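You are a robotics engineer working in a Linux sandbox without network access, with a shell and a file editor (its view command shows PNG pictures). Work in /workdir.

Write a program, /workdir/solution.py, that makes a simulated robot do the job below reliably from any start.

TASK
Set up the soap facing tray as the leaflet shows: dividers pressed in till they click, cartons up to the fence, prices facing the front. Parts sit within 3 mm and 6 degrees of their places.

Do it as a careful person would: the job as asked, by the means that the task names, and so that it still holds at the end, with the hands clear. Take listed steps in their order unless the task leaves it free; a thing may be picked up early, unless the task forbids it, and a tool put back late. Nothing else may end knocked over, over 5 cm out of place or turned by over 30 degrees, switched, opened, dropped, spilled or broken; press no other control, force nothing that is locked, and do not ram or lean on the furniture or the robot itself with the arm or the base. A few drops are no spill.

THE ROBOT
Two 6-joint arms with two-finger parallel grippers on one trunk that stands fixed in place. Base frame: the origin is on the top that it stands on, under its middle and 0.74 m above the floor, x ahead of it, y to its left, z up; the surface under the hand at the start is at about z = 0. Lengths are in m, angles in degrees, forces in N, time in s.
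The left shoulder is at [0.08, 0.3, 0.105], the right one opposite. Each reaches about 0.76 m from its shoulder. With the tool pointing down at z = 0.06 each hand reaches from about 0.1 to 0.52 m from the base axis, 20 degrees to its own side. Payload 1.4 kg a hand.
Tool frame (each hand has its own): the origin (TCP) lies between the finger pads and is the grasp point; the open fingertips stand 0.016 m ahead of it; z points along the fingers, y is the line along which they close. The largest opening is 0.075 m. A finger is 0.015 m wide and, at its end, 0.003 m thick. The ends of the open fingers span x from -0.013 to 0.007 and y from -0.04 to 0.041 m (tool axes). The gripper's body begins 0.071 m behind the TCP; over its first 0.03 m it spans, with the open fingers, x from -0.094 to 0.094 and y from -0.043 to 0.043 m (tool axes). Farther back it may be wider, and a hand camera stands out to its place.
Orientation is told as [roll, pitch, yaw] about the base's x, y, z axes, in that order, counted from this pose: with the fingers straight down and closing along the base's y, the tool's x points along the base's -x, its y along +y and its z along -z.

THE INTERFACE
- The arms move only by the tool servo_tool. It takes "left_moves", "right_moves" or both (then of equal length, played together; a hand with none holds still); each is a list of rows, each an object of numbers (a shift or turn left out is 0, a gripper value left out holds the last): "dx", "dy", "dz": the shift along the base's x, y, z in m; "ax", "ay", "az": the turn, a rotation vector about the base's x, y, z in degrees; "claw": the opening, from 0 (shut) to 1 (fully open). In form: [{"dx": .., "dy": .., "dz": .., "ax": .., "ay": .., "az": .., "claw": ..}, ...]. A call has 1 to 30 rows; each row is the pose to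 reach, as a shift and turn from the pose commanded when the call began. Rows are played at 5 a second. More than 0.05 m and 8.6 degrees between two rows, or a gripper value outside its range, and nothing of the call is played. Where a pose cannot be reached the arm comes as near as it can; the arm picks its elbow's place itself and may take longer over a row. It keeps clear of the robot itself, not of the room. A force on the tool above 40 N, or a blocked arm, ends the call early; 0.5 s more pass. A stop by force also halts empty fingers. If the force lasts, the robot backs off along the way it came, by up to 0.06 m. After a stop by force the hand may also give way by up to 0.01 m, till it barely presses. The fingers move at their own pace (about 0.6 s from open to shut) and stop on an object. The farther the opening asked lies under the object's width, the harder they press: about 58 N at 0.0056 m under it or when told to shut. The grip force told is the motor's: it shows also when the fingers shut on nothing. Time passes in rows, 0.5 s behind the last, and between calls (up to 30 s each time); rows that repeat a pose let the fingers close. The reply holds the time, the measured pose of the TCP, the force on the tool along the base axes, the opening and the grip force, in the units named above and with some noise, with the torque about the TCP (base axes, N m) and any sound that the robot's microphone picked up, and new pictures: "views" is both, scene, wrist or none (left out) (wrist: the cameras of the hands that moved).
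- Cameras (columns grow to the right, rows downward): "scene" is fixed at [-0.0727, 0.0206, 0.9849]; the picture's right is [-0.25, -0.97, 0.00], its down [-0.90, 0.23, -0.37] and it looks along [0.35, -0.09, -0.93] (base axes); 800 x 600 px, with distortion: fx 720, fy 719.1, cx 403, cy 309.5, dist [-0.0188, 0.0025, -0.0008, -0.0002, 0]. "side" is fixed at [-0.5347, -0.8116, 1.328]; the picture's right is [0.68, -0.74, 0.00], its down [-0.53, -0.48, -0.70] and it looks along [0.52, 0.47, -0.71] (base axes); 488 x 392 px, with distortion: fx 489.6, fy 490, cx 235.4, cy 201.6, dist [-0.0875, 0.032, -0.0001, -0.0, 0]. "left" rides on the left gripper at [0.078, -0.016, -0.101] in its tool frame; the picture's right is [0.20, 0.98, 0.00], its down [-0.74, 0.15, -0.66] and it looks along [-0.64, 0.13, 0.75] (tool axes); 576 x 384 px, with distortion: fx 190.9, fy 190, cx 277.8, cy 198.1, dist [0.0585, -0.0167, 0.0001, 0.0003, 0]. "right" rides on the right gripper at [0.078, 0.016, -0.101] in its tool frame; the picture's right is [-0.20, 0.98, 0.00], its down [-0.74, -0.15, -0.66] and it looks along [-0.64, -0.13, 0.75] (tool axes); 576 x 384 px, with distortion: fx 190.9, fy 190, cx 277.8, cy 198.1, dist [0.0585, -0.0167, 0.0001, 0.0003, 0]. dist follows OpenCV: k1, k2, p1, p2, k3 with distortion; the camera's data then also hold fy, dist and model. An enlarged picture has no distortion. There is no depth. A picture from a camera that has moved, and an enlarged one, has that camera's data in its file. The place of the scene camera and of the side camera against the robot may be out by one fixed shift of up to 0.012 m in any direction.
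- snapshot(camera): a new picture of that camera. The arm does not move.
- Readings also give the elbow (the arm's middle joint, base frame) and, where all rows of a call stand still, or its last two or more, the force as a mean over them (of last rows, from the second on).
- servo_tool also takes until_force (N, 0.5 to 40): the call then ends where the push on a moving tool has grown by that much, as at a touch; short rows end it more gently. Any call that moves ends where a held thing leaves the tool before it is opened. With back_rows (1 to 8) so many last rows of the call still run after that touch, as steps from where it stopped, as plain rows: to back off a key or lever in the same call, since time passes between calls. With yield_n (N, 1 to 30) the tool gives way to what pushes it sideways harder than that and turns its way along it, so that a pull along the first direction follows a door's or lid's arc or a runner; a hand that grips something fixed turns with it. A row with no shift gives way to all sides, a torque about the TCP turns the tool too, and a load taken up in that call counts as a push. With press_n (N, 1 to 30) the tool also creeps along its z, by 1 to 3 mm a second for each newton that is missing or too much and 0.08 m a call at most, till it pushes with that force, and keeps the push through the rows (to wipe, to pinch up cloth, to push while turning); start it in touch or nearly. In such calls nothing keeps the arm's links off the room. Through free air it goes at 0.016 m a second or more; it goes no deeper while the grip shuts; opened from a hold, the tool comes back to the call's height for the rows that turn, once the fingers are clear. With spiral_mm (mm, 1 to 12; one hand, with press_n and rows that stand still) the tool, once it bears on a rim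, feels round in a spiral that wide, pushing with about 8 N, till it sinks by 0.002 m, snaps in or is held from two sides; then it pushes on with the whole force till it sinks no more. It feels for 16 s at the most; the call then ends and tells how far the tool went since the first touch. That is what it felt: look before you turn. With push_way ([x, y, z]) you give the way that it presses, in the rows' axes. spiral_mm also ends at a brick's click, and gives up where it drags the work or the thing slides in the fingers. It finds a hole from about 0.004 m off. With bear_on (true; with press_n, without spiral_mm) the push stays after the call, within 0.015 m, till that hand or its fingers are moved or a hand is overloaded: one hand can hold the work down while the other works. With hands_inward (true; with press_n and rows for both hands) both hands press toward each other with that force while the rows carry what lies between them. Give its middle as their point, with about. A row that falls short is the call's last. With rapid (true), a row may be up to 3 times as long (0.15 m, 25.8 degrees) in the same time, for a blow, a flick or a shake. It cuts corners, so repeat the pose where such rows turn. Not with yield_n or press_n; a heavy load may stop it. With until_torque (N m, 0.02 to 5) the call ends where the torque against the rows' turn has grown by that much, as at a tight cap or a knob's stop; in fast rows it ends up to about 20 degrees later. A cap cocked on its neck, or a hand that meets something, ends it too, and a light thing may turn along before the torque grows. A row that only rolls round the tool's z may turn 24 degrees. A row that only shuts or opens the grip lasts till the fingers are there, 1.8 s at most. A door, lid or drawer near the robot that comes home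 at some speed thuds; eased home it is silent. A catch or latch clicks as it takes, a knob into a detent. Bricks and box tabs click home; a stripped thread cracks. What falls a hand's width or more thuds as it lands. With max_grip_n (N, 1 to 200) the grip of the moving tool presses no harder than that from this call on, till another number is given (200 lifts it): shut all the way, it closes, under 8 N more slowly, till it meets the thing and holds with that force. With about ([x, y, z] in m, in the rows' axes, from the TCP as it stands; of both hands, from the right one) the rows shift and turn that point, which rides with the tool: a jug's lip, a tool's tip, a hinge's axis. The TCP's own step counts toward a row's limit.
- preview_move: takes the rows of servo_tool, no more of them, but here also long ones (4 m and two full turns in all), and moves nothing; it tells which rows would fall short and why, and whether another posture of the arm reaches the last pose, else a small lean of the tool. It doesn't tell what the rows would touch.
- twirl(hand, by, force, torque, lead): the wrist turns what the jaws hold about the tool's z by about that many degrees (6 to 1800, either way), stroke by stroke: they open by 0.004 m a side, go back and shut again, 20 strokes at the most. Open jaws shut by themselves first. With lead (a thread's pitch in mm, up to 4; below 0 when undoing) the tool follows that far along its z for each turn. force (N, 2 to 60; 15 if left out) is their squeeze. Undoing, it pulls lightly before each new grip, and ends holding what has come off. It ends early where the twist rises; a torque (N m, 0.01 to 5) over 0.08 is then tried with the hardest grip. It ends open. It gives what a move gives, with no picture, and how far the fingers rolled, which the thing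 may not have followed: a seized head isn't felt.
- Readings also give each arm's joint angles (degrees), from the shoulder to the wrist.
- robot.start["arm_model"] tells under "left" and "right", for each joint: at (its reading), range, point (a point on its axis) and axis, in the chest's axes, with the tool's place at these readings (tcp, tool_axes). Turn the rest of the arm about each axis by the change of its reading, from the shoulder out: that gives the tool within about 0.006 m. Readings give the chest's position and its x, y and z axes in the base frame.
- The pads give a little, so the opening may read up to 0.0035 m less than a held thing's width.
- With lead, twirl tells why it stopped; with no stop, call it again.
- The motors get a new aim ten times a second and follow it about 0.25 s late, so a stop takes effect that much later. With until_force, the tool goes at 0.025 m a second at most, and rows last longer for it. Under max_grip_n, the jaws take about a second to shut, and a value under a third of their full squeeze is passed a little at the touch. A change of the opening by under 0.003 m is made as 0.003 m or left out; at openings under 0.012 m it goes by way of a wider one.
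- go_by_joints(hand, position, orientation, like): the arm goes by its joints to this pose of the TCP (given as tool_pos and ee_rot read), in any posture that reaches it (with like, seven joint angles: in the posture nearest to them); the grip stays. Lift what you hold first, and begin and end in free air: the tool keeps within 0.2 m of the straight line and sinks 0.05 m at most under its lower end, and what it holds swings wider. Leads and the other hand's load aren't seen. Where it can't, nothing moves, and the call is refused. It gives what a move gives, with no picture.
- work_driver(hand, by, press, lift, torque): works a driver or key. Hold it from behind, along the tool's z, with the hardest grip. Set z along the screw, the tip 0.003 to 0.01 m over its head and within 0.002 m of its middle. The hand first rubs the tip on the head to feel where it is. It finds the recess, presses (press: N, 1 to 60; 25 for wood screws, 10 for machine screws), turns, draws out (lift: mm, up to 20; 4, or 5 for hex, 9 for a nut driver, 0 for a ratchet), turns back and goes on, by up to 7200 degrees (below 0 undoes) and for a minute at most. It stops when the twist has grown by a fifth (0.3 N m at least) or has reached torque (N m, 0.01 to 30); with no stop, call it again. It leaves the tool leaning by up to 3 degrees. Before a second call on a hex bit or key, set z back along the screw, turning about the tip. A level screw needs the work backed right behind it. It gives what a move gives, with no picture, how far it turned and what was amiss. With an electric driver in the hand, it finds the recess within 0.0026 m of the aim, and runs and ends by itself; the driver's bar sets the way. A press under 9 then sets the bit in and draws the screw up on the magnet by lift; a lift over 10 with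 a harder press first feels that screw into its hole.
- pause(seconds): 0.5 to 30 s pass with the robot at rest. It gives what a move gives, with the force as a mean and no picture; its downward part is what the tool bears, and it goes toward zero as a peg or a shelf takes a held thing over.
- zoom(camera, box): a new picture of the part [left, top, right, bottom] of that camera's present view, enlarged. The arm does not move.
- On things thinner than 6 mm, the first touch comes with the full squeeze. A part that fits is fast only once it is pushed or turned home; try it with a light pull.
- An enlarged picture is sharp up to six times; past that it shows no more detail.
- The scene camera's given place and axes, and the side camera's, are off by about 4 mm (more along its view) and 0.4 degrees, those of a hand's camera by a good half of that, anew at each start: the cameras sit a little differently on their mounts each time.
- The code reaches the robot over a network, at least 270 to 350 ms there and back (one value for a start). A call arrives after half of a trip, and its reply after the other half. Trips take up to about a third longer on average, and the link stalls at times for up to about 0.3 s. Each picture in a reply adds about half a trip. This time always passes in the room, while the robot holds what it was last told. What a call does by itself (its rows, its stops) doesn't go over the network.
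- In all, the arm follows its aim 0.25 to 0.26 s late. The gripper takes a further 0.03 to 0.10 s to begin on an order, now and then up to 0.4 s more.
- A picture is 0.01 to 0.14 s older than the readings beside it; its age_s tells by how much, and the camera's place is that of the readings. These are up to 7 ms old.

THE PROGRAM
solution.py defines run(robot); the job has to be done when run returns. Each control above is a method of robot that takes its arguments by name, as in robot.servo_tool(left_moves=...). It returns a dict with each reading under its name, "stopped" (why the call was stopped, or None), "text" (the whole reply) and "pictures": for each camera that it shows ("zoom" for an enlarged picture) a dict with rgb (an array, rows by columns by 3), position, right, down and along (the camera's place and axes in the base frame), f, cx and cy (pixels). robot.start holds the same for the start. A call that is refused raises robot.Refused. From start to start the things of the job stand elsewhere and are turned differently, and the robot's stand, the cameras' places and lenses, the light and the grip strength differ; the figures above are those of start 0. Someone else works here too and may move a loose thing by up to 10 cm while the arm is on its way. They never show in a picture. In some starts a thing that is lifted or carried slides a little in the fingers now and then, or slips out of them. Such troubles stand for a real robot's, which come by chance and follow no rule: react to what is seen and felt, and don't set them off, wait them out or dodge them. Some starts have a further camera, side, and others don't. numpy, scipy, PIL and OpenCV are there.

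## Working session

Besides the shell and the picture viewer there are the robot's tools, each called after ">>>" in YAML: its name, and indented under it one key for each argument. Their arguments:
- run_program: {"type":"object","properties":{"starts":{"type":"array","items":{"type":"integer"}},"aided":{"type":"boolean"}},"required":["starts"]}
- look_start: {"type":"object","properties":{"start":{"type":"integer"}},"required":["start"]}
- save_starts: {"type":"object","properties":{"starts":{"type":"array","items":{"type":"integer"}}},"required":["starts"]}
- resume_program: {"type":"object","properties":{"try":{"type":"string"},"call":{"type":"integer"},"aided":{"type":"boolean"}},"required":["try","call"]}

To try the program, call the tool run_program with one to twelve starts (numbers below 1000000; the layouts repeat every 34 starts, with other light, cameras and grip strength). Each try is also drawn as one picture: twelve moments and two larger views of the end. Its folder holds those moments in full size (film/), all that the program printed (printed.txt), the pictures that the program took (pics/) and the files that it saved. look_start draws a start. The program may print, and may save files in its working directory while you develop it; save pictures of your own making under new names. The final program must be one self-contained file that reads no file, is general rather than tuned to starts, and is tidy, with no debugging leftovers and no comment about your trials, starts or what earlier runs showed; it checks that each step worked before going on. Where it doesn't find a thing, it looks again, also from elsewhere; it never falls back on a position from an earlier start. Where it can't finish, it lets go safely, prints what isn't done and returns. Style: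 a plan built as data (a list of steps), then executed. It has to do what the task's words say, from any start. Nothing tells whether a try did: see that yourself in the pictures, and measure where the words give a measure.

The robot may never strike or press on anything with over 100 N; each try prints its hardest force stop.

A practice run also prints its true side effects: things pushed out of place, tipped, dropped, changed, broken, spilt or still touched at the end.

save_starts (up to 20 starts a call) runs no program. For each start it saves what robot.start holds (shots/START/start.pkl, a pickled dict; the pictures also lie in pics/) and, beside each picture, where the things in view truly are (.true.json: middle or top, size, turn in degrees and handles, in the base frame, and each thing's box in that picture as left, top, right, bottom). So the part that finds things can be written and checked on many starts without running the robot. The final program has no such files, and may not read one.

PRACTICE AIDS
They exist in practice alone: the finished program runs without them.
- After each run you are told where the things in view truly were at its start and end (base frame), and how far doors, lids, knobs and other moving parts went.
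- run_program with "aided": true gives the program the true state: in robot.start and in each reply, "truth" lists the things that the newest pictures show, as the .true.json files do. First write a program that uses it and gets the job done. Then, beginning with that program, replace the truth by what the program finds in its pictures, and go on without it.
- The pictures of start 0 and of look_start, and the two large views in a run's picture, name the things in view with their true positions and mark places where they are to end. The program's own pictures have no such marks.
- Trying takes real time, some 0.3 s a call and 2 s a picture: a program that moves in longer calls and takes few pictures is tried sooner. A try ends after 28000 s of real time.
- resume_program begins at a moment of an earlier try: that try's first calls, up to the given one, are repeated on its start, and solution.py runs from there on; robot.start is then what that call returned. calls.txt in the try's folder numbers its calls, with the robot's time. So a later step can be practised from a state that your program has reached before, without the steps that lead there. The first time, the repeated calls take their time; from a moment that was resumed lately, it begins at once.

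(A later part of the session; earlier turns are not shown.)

```bash
cd /workdir && for r in 030_start56 030_start62 028_start50; do echo "## $r"; awk '/===== \(.sled/{exit} {print}' runs/$r/trace.txt | grep -E "=====|press|TROUBLE|HEARD|RESULT|down|dropped|pushed" | cut -c1-150; done
```

```text
## 030_start56
[34] ===== ('divider', (105, 3.4, 33)) 1 141
[58] dropped 0 0.43 [ 1.9 -1.6 14.9 14.9 -4.  -2.4] [-0.4 -0.7  3.9]
[61] pushed [ 2.1 -0.5 15.3 16.8 -2.5 -1.9] [-1.9  1.6 -1.8]
[68] dropped 1 0.19 [ 0.5 -0.7 14.7 16.8 -1.2 -1.1] [-1.7  2.1  2.6]
[71] pushed [ 0.3 -1.5 15.1 15.1 -1.  -1.6] [-2.7  2.4 -2.3]
[79] dropped 2 0.35 [ 2.  -3.4 17.6  8.6  0.5 -1. ] [-5.1  4.8  2.3]
[82] pushed [-0.2 -3.5 18.  12.5  5.4 -3.6] [-1.9  3.1 -2.5]
[92] dropped 3 0.36 [ 0.7 -0.6 15.2 19.2  6.9 -0.7] [-8.   6.8  0.3]
[95] pushed [ 0.3 -1.  15.9 19.1  6.9 -0.8] [ 0.2 -0.3 -0.2]
[109] dropped 4 0.28 [-0.4 -0.7  6.6 10.3  4.3 -0.3] [-0.6  1.2  1.4]
[111] down [-1.2  0.4  3.5  2.   3.3 -2.9] [-5.3  4.3  2.1]
[112] press 16 [0. 0. 0.] [-0.5  1.1 19.2] [-0.03  0.15  0.  ] [375.  -14.3  51.8]
[113] HEARD  snap
[113] press 19 [-0.02  0.11  0.  ] [-0.7 -0.3 21.7] [0.11 0.05 0.  ] [374.3 -15.1  50.3]
[117] RESULT divider True [0. 0. 0. 0. 0. 0.]
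[121] ===== ('divider', (35, 3.4, 33)) 1 266
[138] dropped 0 0.38 [-0.3  0.4  7.  16.  24.8  1.4] [-2.6  2.8 -0.6]
[140] down [-0.7 -0.9  0.4  3.9  6.8 -1.3] [-3.6  2.7  1.7]
[141] HEARD  snap
[141] press 16 [0. 0. 0.] [-4.6  3.1 17.3] [-0.32 -0.77  0.  ] [380.4  53.8  45.3]
[145] RESULT divider True [0. 0. 0. 0. 0. 0.]
[149] ===== ('divider', (-35, 3.4, 33)) 1 310
[170] dropped 0 0.37 [ 0.3  1.5  3.5 14.8 52.2  1.6] [-4.2  2.2 -0.3]
[171] down [ 0.7  2.1  1.4 18.7 55.4  1.4] [-5.3  2.   1.6]
[172] press 16 [0. 0. 0.] [-1.5 -1.3 18.1] [-0.09 -0.78  0.  ] [389.1 125.3  47.1]
[173] press 19 [-0.06 -0.54  0.  ] [-4.4  2.6 19.6] [-0.22 -0.76  0.  ] [389.6 124.7  46.3]
[174] press 21 [-0.22 -0.8   0.  ] [-5.5  1.2 21.3] [-0.17 -0.68  0.  ] [389.9 124.4  46. ]
[175] press 23 [-0.33 -0.8   0.  ] [-4.2  0.8 23.6] [-0.05 -0.73  0.  ] [390.1 124.3  45.8]
[176] press 25 [-0.37 -0.8   0.  ] [-9.2  2.3 25. ] [-0.1  -0.78  0.  ] [390.  124.2  45.4]
[177] press 27 [-0.44 -0.8   0.  ] [-4.4  1.  28.4] [ 0.   -0.85  0.  ] [390.1 124.1  45.3]
[181] RESULT divider False [0. 0. 0. 0. 0. 0.]
[181] TROUBLE the divider has not clicked
[185] ===== ('divider', (-35, 3.4, 33)) 2 362
[193] HEARD  snap
[193] press 16 [0. 0. 0.] [ 1.9 -2.2 19.5] [0.18 0.44 0.  ] [357.5 127.6  45.2]
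[197] RESULT divider True [0. 0. 0. 0. 0. 0.]
[200] ===== ('divider', (-105, 3.4, 33)) 1 383
[223] dropped 0 0.41 [-0.3  0.3  6.6 15.8 32.   1.5] [-1.4  1.   0.6]
[225] down [-0.8  0.4  0.3  4.4  0.  -3.2] [ 1.2 -0.3  2.5]
[226] HEARD  snap
[226] press 16 [0. 0. 0.] [ 0.  -0.1 17.2] [ 0.07 -0.13 -0.  ] [415.7 192.8  44.2]
[230] RESULT divider True [0. 0. 0. 0. 0. 0.]
## 030_start62
[32] ===== ('divider', (105, 3.4, 33)) 1 120
[53] dropped 0 0.3 [-0.8 -0.5  6.4 23.1 20.5 -0.2] [-3.1  4.  -1.1]
[55] down [-0.4  0.3  0.1  3.5  0.3 -5.6] [-2.3  3.3  1.5]
[56] HEARD  snap
[56] press 16 [0. 0. 0.] [-4.9  5.9 14.7] [-0.3  -0.36  0.  ] [374.8 -26.4  44.5]
[60] RESULT divider True [0. 0. 0. 0. 0. 0.]
[64] ===== ('divider', (35, 3.4, 33)) 1 199
[82] dropped 0 0.45 [ 0.1 -0.3  6.6 19.1 30.7  2.7] [-0.3  0.2  1.8]
[84] down [-0.8 -0.6  0.6  0.   3.4 -0.8] [-1.5  1.7  2.4]
[85] HEARD  snap
[85] press 16 [0. 0. 0.] [-6.5  6.  15.3] [-0.49 -0.88 -0.  ] [374.   43.5  44.4]
[89] RESULT divider True [0. 0. 0. 0. 0. 0.]
[93] ===== ('divider', (-35, 3.4, 33)) 1 280
[116] dropped 0 0.29 [-0.8 -0.2  4.9  5.7 24.9 -2. ] [ 0.8 -0.8  0. ]
[117] down [-0.4 -0.1  0.1 10.4 33.9 -1.1] [-4.7  2.4  0.2]
[118] press 16 [0. 0. 0.] [-2.3  1.5 17.5] [-0.05 -0.58 -0.  ] [374.7 113.6  43.5]
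[119] press 19 [-0.04 -0.4   0.  ] [-6.2  2.1 17.9] [-0.04 -0.66 -0.  ] [375.7 113.9  43.3]
[120] press 21 [-0.06 -0.8   0.  ] [-3.8  0.4 21.7] [-0.03 -0.54  0.  ] [376.2 113.6  43.2]
[121] press 23 [-0.08 -0.8   0.  ] [-4.2  0.1 22.1] [-0.03 -0.34 -0.  ] [376.2 113.6  42.9]
[122] press 25 [-0.1 -0.8  0. ] [-3.5 -0.6 24.8] [ 0.05 -0.27  0.  ] [376.  113.9  42.7]
[123] press 27 [-0.07 -0.8   0.  ] [-3.4  0.  26. ] [ 0.05 -0.29 -0.  ] [376.  113.9  42.2]
[127] RESULT divider False [0. 0. 0. 0. 0. 0.]
[127] TROUBLE the divider has not clicked
[131] ===== ('divider', (-35, 3.4, 33)) 2 361
[140] HEARD  snap
[140] press 16 [0. 0. 0.] [-1.3 -2.  14. ] [-0.07  0.17  0.  ] [345.  112.8  41.1]
[144] RESULT divider True [0. 0. 0. 0. 0. 0.]
[148] ===== ('divider', (-105, 3.4, 33)) 1 393
[168] dropped 0 0.41 [-0.7  0.3  8.8 13.3 13.  -1.4] [-0.3  0.1  0.4]
[170] down [-0.3  0.7  0.5  3.2  3.8  2.2] [-4.7 -0.4  1.6]
[171] HEARD  snap
[171] press 16 [0. 0. 0.] [-3.9  0.6 15.9] [-0.12 -0.75  0.  ] [373.8 184.4  43.5]
[175] RESULT divider True [0. 0. 0. 0. 0. 0.]
## 028_start50
[30] ===== ('divider', (105, 3.4, 33)) 1 78
[53] dropped 0 0.35 [ 0.3  0.4  8.4 19.8 14.1  2.4] [-1.7  2.7 -0.1]
[55] down [-0.1  0.8  0.7  3.4 -0.4 -1.7] [-4.2  4.4  0.6]
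[56] HEARD  snap
[56] press 16 [0. 0. 0.] [-5.1  5.4 15.1] [-0.39 -0.57 -0.  ] [371.5 -21.8  44.2]
[60] RESULT divider True [0. 0. 0. 0. 0. 0.]
[64] ===== ('divider', (35, 3.4, 33)) 1 134
[90] dropped 0 0.28 [-0.2  0.3  6.1 22.5 24.6 -0. ] [-3.8  2.8 -1. ]
[92] down [-0.1  1.1  0.3  3.9  3.3  2.1] [-5.1  3.3 -0.1]
[93] HEARD  snap
[93] press 16 [0. 0. 0.] [-0.6 -0.1 17.9] [-0.18 -0.36 -0.  ] [371.3  48.8  45.1]
[97] RESULT divider True [0. 0. 0. 0. 0. 0.]
[101] ===== ('divider', (-35, 3.4, 33)) 1 187
[122] dropped 0 0.33 [-0.2  0.5  6.6 15.7 32.6  1.9] [-1.   1.2  0.8]
[124] down [-0.3  0.   0.5  2.5  2.6 -0. ] [-2.5  0.8  0.8]
[125] HEARD  snap
[125] press 16 [0. 0. 0.] [-3.6  1.9 16.6] [-0.27 -0.85 -0.  ] [368.8 118.4  45. ]
[129] RESULT divider True [0. 0. 0. 0. 0. 0.]
[132] ===== ('divider', (-105, 3.4, 33)) 1 235
[151] dropped 0 0.31 [-0.3  0.2  4.9 12.8 40.5  3.8] [-3.   1.7 -0.6]
[152] down [ 0.1  0.3  1.9 14.3 49.3  5.7] [-3.2  1.6  2.9]
[153] press 16 [0. 0. 0.] [-4.2  0.4 18. ] [-0.09 -0.74  0.  ] [367.5 188.1  48.4]
[154] press 19 [-0.06 -0.52  0.  ] [-6.   1.8 20.1] [-0.16 -0.78 -0.  ] [368.2 188.   48.3]
[155] press 21 [-0.17 -0.8   0.  ] [-5.2  2.5 22.3] [-0.18 -0.77 -0.  ] [368.7 188.1  48.2]
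[156] press 23 [-0.3 -0.8  0. ] [-6.   3.6 23.5] [-0.15 -0.85 -0.  ] [368.7 187.5  47.8]
[157] press 25 [-0.4 -0.8  0. ] [-6.8  2.  24.7] [-0.06 -1.07 -0.  ] [368.7 187.9  46.3]
[158] press 27 [-0.44 -0.8   0.  ] [-4.1  1.5 27. ] [-0.05 -0.81 -0.  ] [368.4 187.8  45.3]
[162] RESULT divider False [0. 0. 0. 0. 0. 0.]
[162] TROUBLE the divider has not clicked
[166] ===== ('divider', (-105, 3.4, 33)) 2 295
[174] HEARD  snap
[174] press 16 [0. 0. 0.] [ 1.8 -0.2 17.2] [0.07 0.21 0.  ] [337.6 187.5  44.3]
[178] RESULT divider True [0. 0. 0. 0. 0. 0.]
```

```bash
cd /workdir && cat src/k_rig.py
```

```text
# ---------------------------------------------------------------- seeing and getting about

class Rig:
    """The two arms and the cameras, with what they know of the table."""

    GRIP_DOUBT = np.array([1.1 * MM, 0.4 * MM, 0.9 * MM, 0.4 * DEG, 0.9 * DEG, 0.4 * DEG])
    SLIP_DOUBT = np.array([4 * MM, 0.3 * MM, 4 * MM, 0.3 * DEG, 6 * DEG, 0.3 * DEG])

    def __init__(self, robot):
        self.robot, self.world, self.clutter, self.clicked = robot, World(), Clutter(), False
        self.visits = Counter()
        self.arms = [Arm(self.call, robot.start, side) for side in ("left", "right")]
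        self.scene = Camera(self.call, "scene", robot.start["pictures"]["scene"], lambda view: self.eye.pose)
        self.eye = Thing("eye", self.scene.whole.given, FIXTURES[0].shape)

    def call(self, name, **arguments):
        try:
            reply = getattr(self.robot, name)(**arguments)
        except self.robot.Refused as refusal:
            raise Trouble(f"{name} was refused: {refusal}") from refusal
        logcall(name, arguments, reply)  #DBG
        self.clicked |= any(sound in reply["text"].partition("heard:")[2] for sound in ("snap", "click"))
        for arm in self.arms:
            arm.read(reply)
        return reply

    @property
    def tray(self):
        return self.world.named("tray")[0]

    def other(self, arm):
        return self.arms[arm is self.arms[0]]

    def bodies(self):
        """The robot's own parts as things. Loads are brought to where their hands are."""
        for arm in self.arms:
            if arm.load:
                arm.load.pose = arm.pose @ arm.grip
        return [thing for arm in self.arms for thing in arm.body()]

    # -- moving

    def mover(self, arm, opening=None):
        self.bodies()
        things = [t for t in self.world.things if t is not arm.load] + self.other(arm).body()
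        return Mover(arm, things, max(arm.opening, opening or 0), arm.load, arm.grip)

    def swing(self, arm, q, opening=None):
        if np.abs(q - arm.q).max() > 1.5 * DEG or opening is not None:
            arm.follow(np.linspace(arm.q, q, 12), opening=opening)

    def rise(self, arm):
        """Takes the hand up to where it can travel; out of a tight place, by stages."""
        for _ in range(4):
            mover = self.mover(arm)
            q = mover.raised(arm.q, spare=3.5 * MM)
            if q is not None:
                break
            self.swing(arm, mover.way_out(arm.q))
        else:
            raise Trouble(f"the {arm.side} hand finds no way up")
        self.swing(arm, q)
        if not arm.in_step:
            arm.jump(q)

    def back_off(self, arm):
        """Takes a hand straight out of a tight place: upwards or, if it is empty, along its fingers."""
        mover, options = self.mover(arm), []
        for way in [Z] + [-arm.pose[:3, 2]] * (arm.load is None):
            poses = np.array([moved(arm.pose, way * d) for d in np.arange(0, 0.091, 0.01)])
            q, margin = arm.joints(poses)
            room = mover.room(q[:1 + np.cumprod(margin[1:] > -DEG).sum()])
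            last = min([*np.flatnonzero(room > 0.008), len(room) - 1])
            options.append((room[:last + 1].min() + min(room[last], 0.008) + 0.001 * way[2], last, poses[last]))
        _, last, pose = max(options, key=lambda option: option[0])
        if last:
            arm.line(pose, free=False)

    def travel(self, arm, q, opening=None):
        """Goes up and across to a high posture."""
        self.rise(arm)
        for posture in self.mover(arm, opening).way(arm.q, q):
            self.swing(arm, posture, opening)

    def come_over(self, arm, T, opening=None):
        """Travels to high above a pose."""
        q, margin = arm.joints(T)
        q = self.mover(arm, opening).raised(q, spare=3.5 * MM) if margin > 0 else None
        if q is None:
            raise Trouble(f"the {arm.side} hand cannot come over its goal")
        self.travel(arm, q, opening)

    def come_down(self, arm, T):
        q, margin = arm.joints(T)
        if margin < -DEG or not self.mover(arm).is_clear(arm.q, q, spare=4 * MM):
            raise Trouble(f"the {arm.side} hand has no free way down")
        self.swing(arm, q)

    def rest_posture(self, arm):
        """Out of the scene camera's way; but a load stays over the table."""
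        foot, swing = arm.chain.points[0] * (1, 1, 0), (30 if arm.load else 105) * DEG * arm.sign
        return arm.chain.solve(shift(*foot) @ turn(Z, swing) @ frame(rot(-30 * DEG * Y) @ TOOL_DOWN, (0.25, 0, 0.25)))

    def park(self, arm):
        if not arm.parked:
            self.travel(arm, self.rest_posture(arm))
            arm.parked = True

    # -- the hand cameras

    def look(self, arm, target=None, doubt=None, zoom=2.2, enough=0.4):
        """Learns from a hand picture where the hand and its load are; and the target, if its place has a doubt.

        Tells whether the picture shows enough of the edges of the load and the target."""
        save_case(self, arm, target, doubt, zoom)  #DBG
        cover, grip = arm.offset.expect(arm.q), arm.grip
        self.bodies()
        held, targets = [arm.load] * bool(arm.load), [target] * bool(target)
        spots = corners_of(held + targets)
        near = np.linalg.norm(spots - arm.pose[:3, 3], axis=1)
        spots = spots[near < near.min() + 0.11]
        view = arm.camera.close_up(np.vstack([spots + d for d in (-0.008, 0.008)]), zoom, anew=True)
        arm.grip = arm.first_grip
        hand = self.bodies()[2 * self.arms.index(arm)]
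        things = self.world.things + [hand] + self.other(arm).body()
        marks = [t for t in self.world.things if t not in (*held, target, self.other(arm).load) and t.name != "leaflet"
                 and view.inside(view.project(t.corners)[0]).mean() > (0.1 if t.name == "tray" else 0.3)]
        marks = sorted(marks, key=lambda t: (t.name != "tray", norm(t.place - hand.place)))[:4]
        freedoms = [flat_freedom([t], t.doubt, t.doubt / norm(t.shape.hi[:2]), 0.3 * MM) for t in marks if t.name != "tray"]
        freedoms += [Freedom(targets, shift(*target.place), doubt)] if doubt is not None else []
        freedoms += [Freedom(held, hand.pose, self.SLIP_DOUBT if arm.unsure else self.GRIP_DOUBT)] if held else []
        freedoms += [Freedom([view, hand] + held, shift(*hand.place), cover)]
        fit = Fit([view], things, marks + targets + held, freedoms, tries=10, hops=25 * (np.trace(cover[:3, :3]) > 0.01 ** 2))
        shares = [self.check_rest(t, view, [other for other in things if other is not t], fit.share(t)) for t in targets]
        shares += [self.check_grip(t, view, things, hand, grip, fit.share(t)) for t in held]
        loglook(self, arm, view, things, fit, min(shares) > enough)  #DBG
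        if min(shares) <= enough:
            fit.undo()
            arm.grip = grip
            return False
        for t in marks:
            t.pose = fit.before.get(t, t.pose)
        if doubt is not None:
            target.doubt = min(target.doubt, 0.8 * MM)
        arm.offset.learn(hand.pose, fit.doubt(freedoms[-1]))
        if held:
            arm.grip = inv(hand.pose) @ arm.load.pose
        return True

    def check_rest(self, part, view, around, share):
        """Lets a part that lies on the table lean on something if that fits clearly better. Gives the share of its edges that show."""
        if part.astray:
            return best_fit(view, around, part, ASTRAY_DOUBT)
        if share < 0.8 and part.kind in HOLDS and part.corners[:, 2].min() < 3 * MM:
            leans = [Thing(part.name, moved(part.pose, np.r_[3 * MM * Z, rot(Z * way * DEG) @ X * 15 * DEG])) for way in range(0, 360, 60)]
            shares = []
            for lean in leans:
                for _ in range(2):
                    fit = Fit([view], around + [lean], [lean], [Freedom([lean], shift(*lean.place), ASTRAY_DOUBT)], 6)
                shares.append(fit.share(lean))
            best = leans[np.argmax(shares)].pose
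            trace('   leans?', round(share, 2), np.round(shares, 2), np.round(gap(part.pose, best) * (1e3, 1e3, 1e3, 57, 57, 57), 1))  #DBG
            if max(shares) > max(share + 0.15, 0.7) and norm(gap(part.pose, best)[3:5]) > 6 * DEG:
                part.pose, part.astray = best, True
                return max(shares)
        return share

    def check_grip(self, load, view, things, hand, grip, share):
        """Lets a load lie otherwise between the pads if that fits clearly better. Gives the share of its edges that show."""
        fitted, pinch = load.pose, hand.pose @ shift(*PADS.mean(0))
        swung = [pinch @ turn(Y, angle * DEG) @ inv(pinch) @ fitted for angle in (-15, 15, -30, 30) if share <= 0.5]
        options = []
        for k, pose in enumerate([hand.pose @ grip] + swung):
            load.pose = pose
            for _ in range(1 + bool(k)):
                fit = Fit([view], things, [load], [Freedom([load], hand.pose, self.SLIP_DOUBT)], tries=12)
            held = clearances(apply(hand.pose, PADS), [load], 0.01).min() < 2.5 * MM
            options.append((fit.share(load) * held - 0.04 * bool(k), k, load.pose))
        best, _, pose = max(options)
        trace('   slip?', round(share, 2), np.round([o[0] for o in options], 2), np.round(gap(UPRIGHT, inv(fitted) @ pose) * (1e3, 1e3, 1e3, 57, 57, 57), 1))  #DBG
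        slid = best > max(share + 0.15, 0.55)
        trace('SLID') if slid else 0  #DBG
        load.pose = pose if slid else fitted
        return best if slid else share

    def must_see(self, arm, target=None, doubt=None):
        """Looks, and once more with a wider view and wider doubts if it has to. A hand that keeps failing may have lost its bearings."""
        seen = self.look(arm, target, doubt) or self.look(arm, target, None if doubt is None else 10 * doubt, zoom=1.4)
        arm.blanks = 0 if seen else arm.blanks + 1
        if arm.blanks >= 2:
            arm.offset.cover = np.diag(Offset.SPREAD ** 2)
        if not seen:
            self.world.suspects.add(target)
            names = " and the ".join(t.name for t in (arm.load, target) if t)
            raise Trouble(f"the {arm.side} camera does not show the {names} as expected")

    def fit_mount(self, arm, views):
        """Finds how the camera sits on the hand, from the outline of the open fingers."""
        fingers = Thing("fingers", shift(0, 0, 1), Shape([s for side in SIDES for s in finger_solids(side, arm.opening, 0)]))
        for view in views:
            view.pose = fingers.pose @ arm.given_mount
        fit = Fit(views, [fingers], [fingers], [Freedom(views, views[0].pose, [2 * MM] * 3 + [0.25 * DEG] * 3)], tries=10)
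        trace('mount', arm.side, round(fit.share(fingers), 2), np.round(gap(arm.given_mount, inv(fingers.pose) @ views[0].pose) * 1000, 1))  #DBG
        if fit.share(fingers) > 0.3:
            arm.mount = inv(fingers.pose) @ views[0].pose

    # -- the scene camera

    def level(self):
        """Finds the scene camera's height and tilt from the sizes that known things have in its pictures."""
        views = [view for _, _, view in self.scene.kept]
        things = [t for t in self.world.things if t.name != "leaflet"]
        freedoms = [flat_freedom([t], 0.004, 0.01) for t in things]
        tilt = Freedom(views + [self.eye], shift(*self.tray.place), (0, 0, 0.012, 0.5 * DEG, 0.5 * DEG, 0))
        for _ in range(2):
            Fit(views, self.world.things + self.bodies(), things, freedoms + [tilt], pitch=8, reach=5)
            trace('level', np.round(tilt.change * 1000, 1))  #DBG
            freedoms = [flat_freedom([t], 0.004, 0.01) for t in things]
            tilt = Freedom(views + [self.eye], shift(*self.tray.place), (0, 0, 0.006, 0.3 * DEG, 0.3 * DEG, 0))

    def survey(self):
        """With the arms out of the way: checks the things' places, and searches for those that have none."""
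        view, bodies = self.scene.shot(), self.bodies()
        self.world.review(self.scene, view, bodies, [arm.load for arm in self.arms])
        if not self.world.is_complete():
            survey = self.world.search(self.scene, view, bodies)
            self.world.note_backdrop(survey)
            self.clutter = Clutter(survey)

    def sight_along(self, arm, holder):
        """Finds where along its length the fence is held. The hand's camera looks along it and cannot tell that."""
        things, fence = self.world.things + self.bodies(), arm.load
        view = self.scene.close_up(corners_of([fence, holder]), anew=True)
        slide = Freedom([fence], fence.pose, (3 * MM, 1 * MM, 0.5 * MM, 0, 0.3 * DEG, 0.5 * DEG))
        fit = Fit([view], things, [fence, holder], [slide, Freedom([view], shift(*holder.place), (MM, MM, 0, 0, 0, 0.2 * DEG))], 10)
        trace('along', round(fit.share(fence), 2), round(fit.share(holder), 2), np.round(slide.change * 1000, 1), np.round(np.sqrt(fit.doubt(slide)[0, 0]) * 1000, 2), np.round(fit.freedoms[1].change * 1000, 1))  #DBG
        fit.undo()
        if fit.share(fence) > 0.5 and fit.doubt(slide)[0, 0] < MM ** 2:
            arm.grip, arm.first_grip = (grip @ shift(slide.change[0], 0, 0) for grip in (arm.grip, arm.first_grip))

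    def lookout(self, arm, place, lean, roll):
        """The posture with the hand high over a place, or as near to it as it can come."""
        out = (place - arm.chain.points[0]) * (1, 1, 0)
        place = place - unit(out) * max(0, norm(out) - 0.4)
        return arm.joints(shift(*place) @ turn(Z, heading(out)) @ turn(Y, -lean * DEG) @ turn(Z, roll * DEG) @ frame(TOOL_DOWN))[0]

    def search_below(self, arm):
        known = list(self.world.things)
        self.world.search(arm.camera, arm.camera.shot().from_above(), self.bodies())
        for thing in set(self.world.things) - set(known):
            thing.doubt = 5 * MM

    def look_for(self, name, count=1):
        """Goes from lookout to lookout until so many things of this name have been found; to each twice at the most.

        It begins near the thing's last place. The scene camera looks first: it now sees what the parked arm hid."""
        last = next((t.place for t in self.world.forgotten[::-1] if t.name == name), np.array([0.15, 0, 0]))
        while len(self.world.named(name)) < count:
            posts = [(arm, self.lookout(arm, np.array([x, y * arm.sign, 0.2]), 18, roll * arm.sign)) for (x, y, roll), arm in product(LOOKOUTS, self.arms)]
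            k = int(np.argmin([self.visits[name, k] + 0.5 * norm(apply(arm.offset.pose(q) @ arm.mount, 0.3 * Z) - last) for k, (arm, q) in enumerate(posts)]))
            if self.visits[name, k] >= 2:
                raise Trouble(f"the {name} is nowhere in sight")
            self.visits[name, k] += 1
            arm, q = posts[k]
            self.park(self.other(arm))
            self.travel(arm, q, None if arm.load else Arm.FULL)
            self.world.search(self.scene, self.scene.shot(), self.bodies())
            if len(self.world.named(name)) < count:
                self.search_below(arm)

    def begin(self):
        """Clears the view, finds the things, and lets each hand camera find its bearings on the tray."""
        for arm in self.arms:
            arm.jump(arm.chain.solve(moved(arm.pose, (-0.04, 0, 0.09, 0, -25 * DEG, 0))))
            self.fit_mount(arm, [arm.camera.close_up(apply(arm.pose, FINGERTIPS), anew=True)])
            self.swing(arm, self.rest_posture(arm))
            arm.parked = True
        self.survey()
        self.look_for("tray")
        self.level()
        for arm in self.arms:
            self.park(self.other(arm))
            for ahead, aside, height, lean, roll in BEARINGS:
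                self.travel(arm, self.lookout(arm, self.tray.place + (ahead, aside * arm.sign, height), lean, roll), Arm.FULL)
                self.look(arm, self.tray, zoom=1.3, enough=0.7)


# Where a hand goes to search the table (x, y, roll), and to see the tray (its offsets from the tray, lean, roll).
LOOKOUTS = [(0.35, 0.4, 0), (0.33, 0.15, 0), (0.33, 0.3, 90), (0.33, 0.3, -90), (0.22, 0.1, -100), (0.24, 0.42, 100)]
BEARINGS = [(-0.06, 0.03, 0.2, 25, 0), (-0.05, 0.07, 0.16, 20, 40), (-0.03, 0, 0.15, 25, -35)]
PADS = np.array([[x, 0, z] for x, z in ((-5, 15), (5, 15), (0, 8), (-10, 0), (5, 0))]) * MM
FINGERTIPS = np.array([[x, y, z] for x, z in ((6, 18), (-50, -32), (8, -32)) for y in (-52, 52)]) * MM
```

```bash
cd /workdir && grep -nE "=====|TROUBLE|HEARD|RESULT|down|dropped|pushed|route|along|SLID|FORGET|descent" runs/030_start67/trace.txt | awk '/===== \(.fence/{f=1} f' | cut -c1-200 | head -60
```

```text
247:[263] ===== ('fence', (0, -49.4, 27.5)) 1 559
248:[263] route 0.7 fence [0.493 0.093 0.023] [('left', [[0.0, 1.0, 0.0], [0.34, 0.0, -0.94], [-0.0, 0.0, 0.02]])] last  
260:[280] descent (0, 0.024) [-0.2  0.1 -1.4  2.1  4.8  0.7] [-0.9 -0.9  2.1]
263:[282] along 0.83 0.86 [ 2.2 -0.9  0.   0.   0.2 -0.2] 0.79 [-0.2  0.  -0.   0.   0.  -0.9]
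268:[285] along 0.85 0.85 [-0.2 -0.9  0.   0.   0.   3.2] 0.87 [-0.2  0.1 -0.   0.   0.  -1.1]
273:[288] dropped 0 0.27 [ 0.6  0.3 12.8 21.8 20.  -1.1] [-2.9  0.5  2.2]
274:[291] down [ 0.2  2.6  5.4 18.1 -2.9  0.8] [-5.2  2.2  5.8]
275:[295] RESULT fence False [0. 0. 0. 0. 0. 0.]
281:[300] ===== ('pink ticket', (-70, -49.4, 40)) 1 613
282:[300] route 2.6 pink ticket [ 0.198 -0.063  0.005] [('right', [[-1.0, -0.0, -0.0], [0.0, 0.98, 0.17], [0.0, -0.01, 0.0]]), ('left', [[0.0, 1.0, 0.0], [0.34, 0.0, -0.94], [-0.0, 0.0, 0.02]])] last 
308:[335] descent (0, 0.0223) [ 0.8 -1.2  6.1 -1.4 -5.7 -2.1] [ 2.1 -0.1  7.7]
309:[335] TROUBLE something is in the way of the pink ticket
315:[340] ===== ('pink ticket', (-70, -49.4, 40)) 2 681
316:[340] route 1.4 pink ticket [0.268 0.423 0.227] [('left', [[-0.0, 1.0, -0.01], [0.34, -0.01, -0.94], [-0.0, -0.0, 0.02]])] last  
319:[344] descent (0, 0.0223) [ 0.1 -0.7 -1.7  1.7  4.5 -1.7] [-0.8  0.4  1.2]
328:[350] dropped 0 0.47 [ 0.7 -0.6 13.1 14.1 31.7 -8.5] [-4.2  1.6  3.4]
329:[353] pushed [ 1.8  0.1 14.1 15.8 31.9 -6.8] [ 3.9 -1.9  1.1]
340:[360] dropped 1 0.16 [ 0.5  0.1 13.5  7.6  1.2 -2.6] [-4.3  1.9  1.9]
341:[363] pushed [ 0.9 -0.5 14.2 12.4  7.8 -3.5] [-1.5  0.8 -0.8]
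348:[368] dropped 2 0.33 [ 1.3 -1.1 12.8  7.8 21.5 -6.3] [-3.1  1.9  3.4]
349:[371] pushed [ 1.6 -1.2 13.4  9.7 19.9 -5.7] [ 3.2 -1.5  2. ]
358:[376] dropped 3 0.44 [-1.1  1.1 13.   6.   3.  -5.8] [-2.7 -0.7  3.9]
359:[379] pushed [-1.2  0.1 13.5  9.4  6.3 -7.1] [-1.4  1.3 -0.6]
366:[384] dropped 4 0.31 [-0.4 -1.1 12.9  0.9 11.9 -3.4] [-2.6  1.   2.8]
367:[387] pushed [ 0.4 -1.  14.   4.1 15.4 -4.8] [0.5 0.1 0.1]
385:[401] dropped 5 0.2 [ 1.5  0.4 13.1 -3.6 27.4 -1.7] [-1.8  0.3  3.4]
386:[404] pushed [ 2.1  1.2 13.9 -4.  30.6  0.5] [-1.5 -0.5 -1.1]
396:[410] dropped 6 0.22 [  1.5  -1.6  13.1 -11.1   6.6  -6.3] [-3.7  1.1  3.7]
397:[413] pushed [ 2.1 -2.4 14.2 -7.8 11.6 -8.4] [ 1.  -1.1 -1.8]
414:[426] dropped 7 0.24 [ 0.9  1.5 13.8 14.5 26.  -8.8] [-2.9  2.   2.6]
415:[429] pushed [ 1.4  1.8 14.6 16.1 27.6 -6. ] [ 0.3 -0.6 -1.8]
425:[435] dropped 8 0.33 [ 2.  -0.2 13.9  0.1  4.  -4.6] [-2.8  1.8  3.5]
426:[438] pushed [ 2.2 -0.2 14.8  1.3 10.5 -3.7] [-0.6  1.  -0.7]
438:[446] dropped 9 0.11 [-0.4 -0.3 13.  -0.8  7.8  0.9] [-3.7  1.2  2. ]
439:[449] pushed [ 0.3 -0.5 13.9 -0.5  6.1  3.3] [1.8 0.4 0.3]
440:[450] TROUBLE the pink ticket does not go between its guides
446:[455] ===== ('pink ticket', (-70, -49.4, 40)) 3 850
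447:[455] route 2.6 pink ticket [0.27  0.422 0.229] [('left', [[-0.01, 1.0, -0.0], [0.34, 0.0, -0.94], [-0.0, -0.0, 0.02]])] last  
450:[459] descent (0, 0.0223) [ 1.2  0.8  2.  -1.4 -4.3 -0. ] [ 0.1 -1.1  4. ]
465:[469] dropped 10 0.17 [ 1.3  0.1 13.   1.4  9.6  3.5] [-4.3 -0.2  5.9]
466:[472] pushed [ 1.6 -1.  13.8  1.4  9.5  1.8] [-1.   1.2  2.6]
481:[483] dropped 11 0.25 [ 1.3 -0.1 12.5  8.8 22.5  0.6] [-1.4  0.9  5.2]
482:[486] pushed [ 1.7  0.7 13.2  8.8 21.   1.2] [-3.1 -0.6  0.4]
494:[494] dropped 12 0.29 [ 1.3 -1.8 12.7  3.8 31.3 -7.5] [-2.7  0.   5.4]
495:[497] pushed [ 1.9 -1.4 13.9  5.2 34.7 -7.1] [-0.5 -0.2  0.8]
507:[505] dropped 13 0.26 [-0.5  1.  12.6 -2.2  2.9 -0. ] [-3.6 -0.4  5. ]
508:[508] pushed [ 0.2  1.  13.7 -2.   1.3  2.4] [-1.6  0.   0.8]
515:[513] dropped 14 0.34 [ 0.2 -1.  12.7 -7.4 13.9  4.7] [-3.3  1.1  4.5]
516:[516] pushed [ 0.8 -1.8 13.6 -5.7 15.6  2.3] [-0.3  0.4 -0.6]
528:[524] dropped 15 0.48 [ 1.7  0.4 12.6  3.9 24.2  4.8] [-3.4  0.4  5.2]
529:[527] pushed [ 2.3  0.2 13.2  5.4 27.6  3.4] [-1.7  0.3  0.6]
544:[538] dropped 16 0.31 [ 1.6 -1.6 12.4 11.1 35.7  3.5] [-3.   0.5  4.5]
545:[541] pushed [ 2.2 -1.8 13.3 11.2 34.   4.1] [-1.6  0.6  0. ]
555:[547] dropped 17 0.43 [ 0.3  1.5 12.9  2.   7.5  1.4] [-3.   0.5  4.9]
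556:[550] pushed [ 0.3  1.4 13.5  3.8  7.6 -0.4] [-2.   0.5 -0.6]
574:[564] dropped 18 0.73 [ 1.7  0.2 12.6  2.8 12.1 -0.1] [-2.8  1.2  3.5]
575:[567] pushed [ 1.6 -0.5 13.5  4.5 13.8 -0.8] [-1.6  0.4  0.3]
589:[577] dropped 19 0.29 [ 0.9 -0.6 12.3 21.4 20.2  5.7] [-3.8  1.2  3.1]
590:[580] pushed [ 1.2 -1.1 13.  23.1 21.9  5.1] [-3.7  1.2 -3. ]
591:[581] TROUBLE the pink ticket does not go between its guides
```

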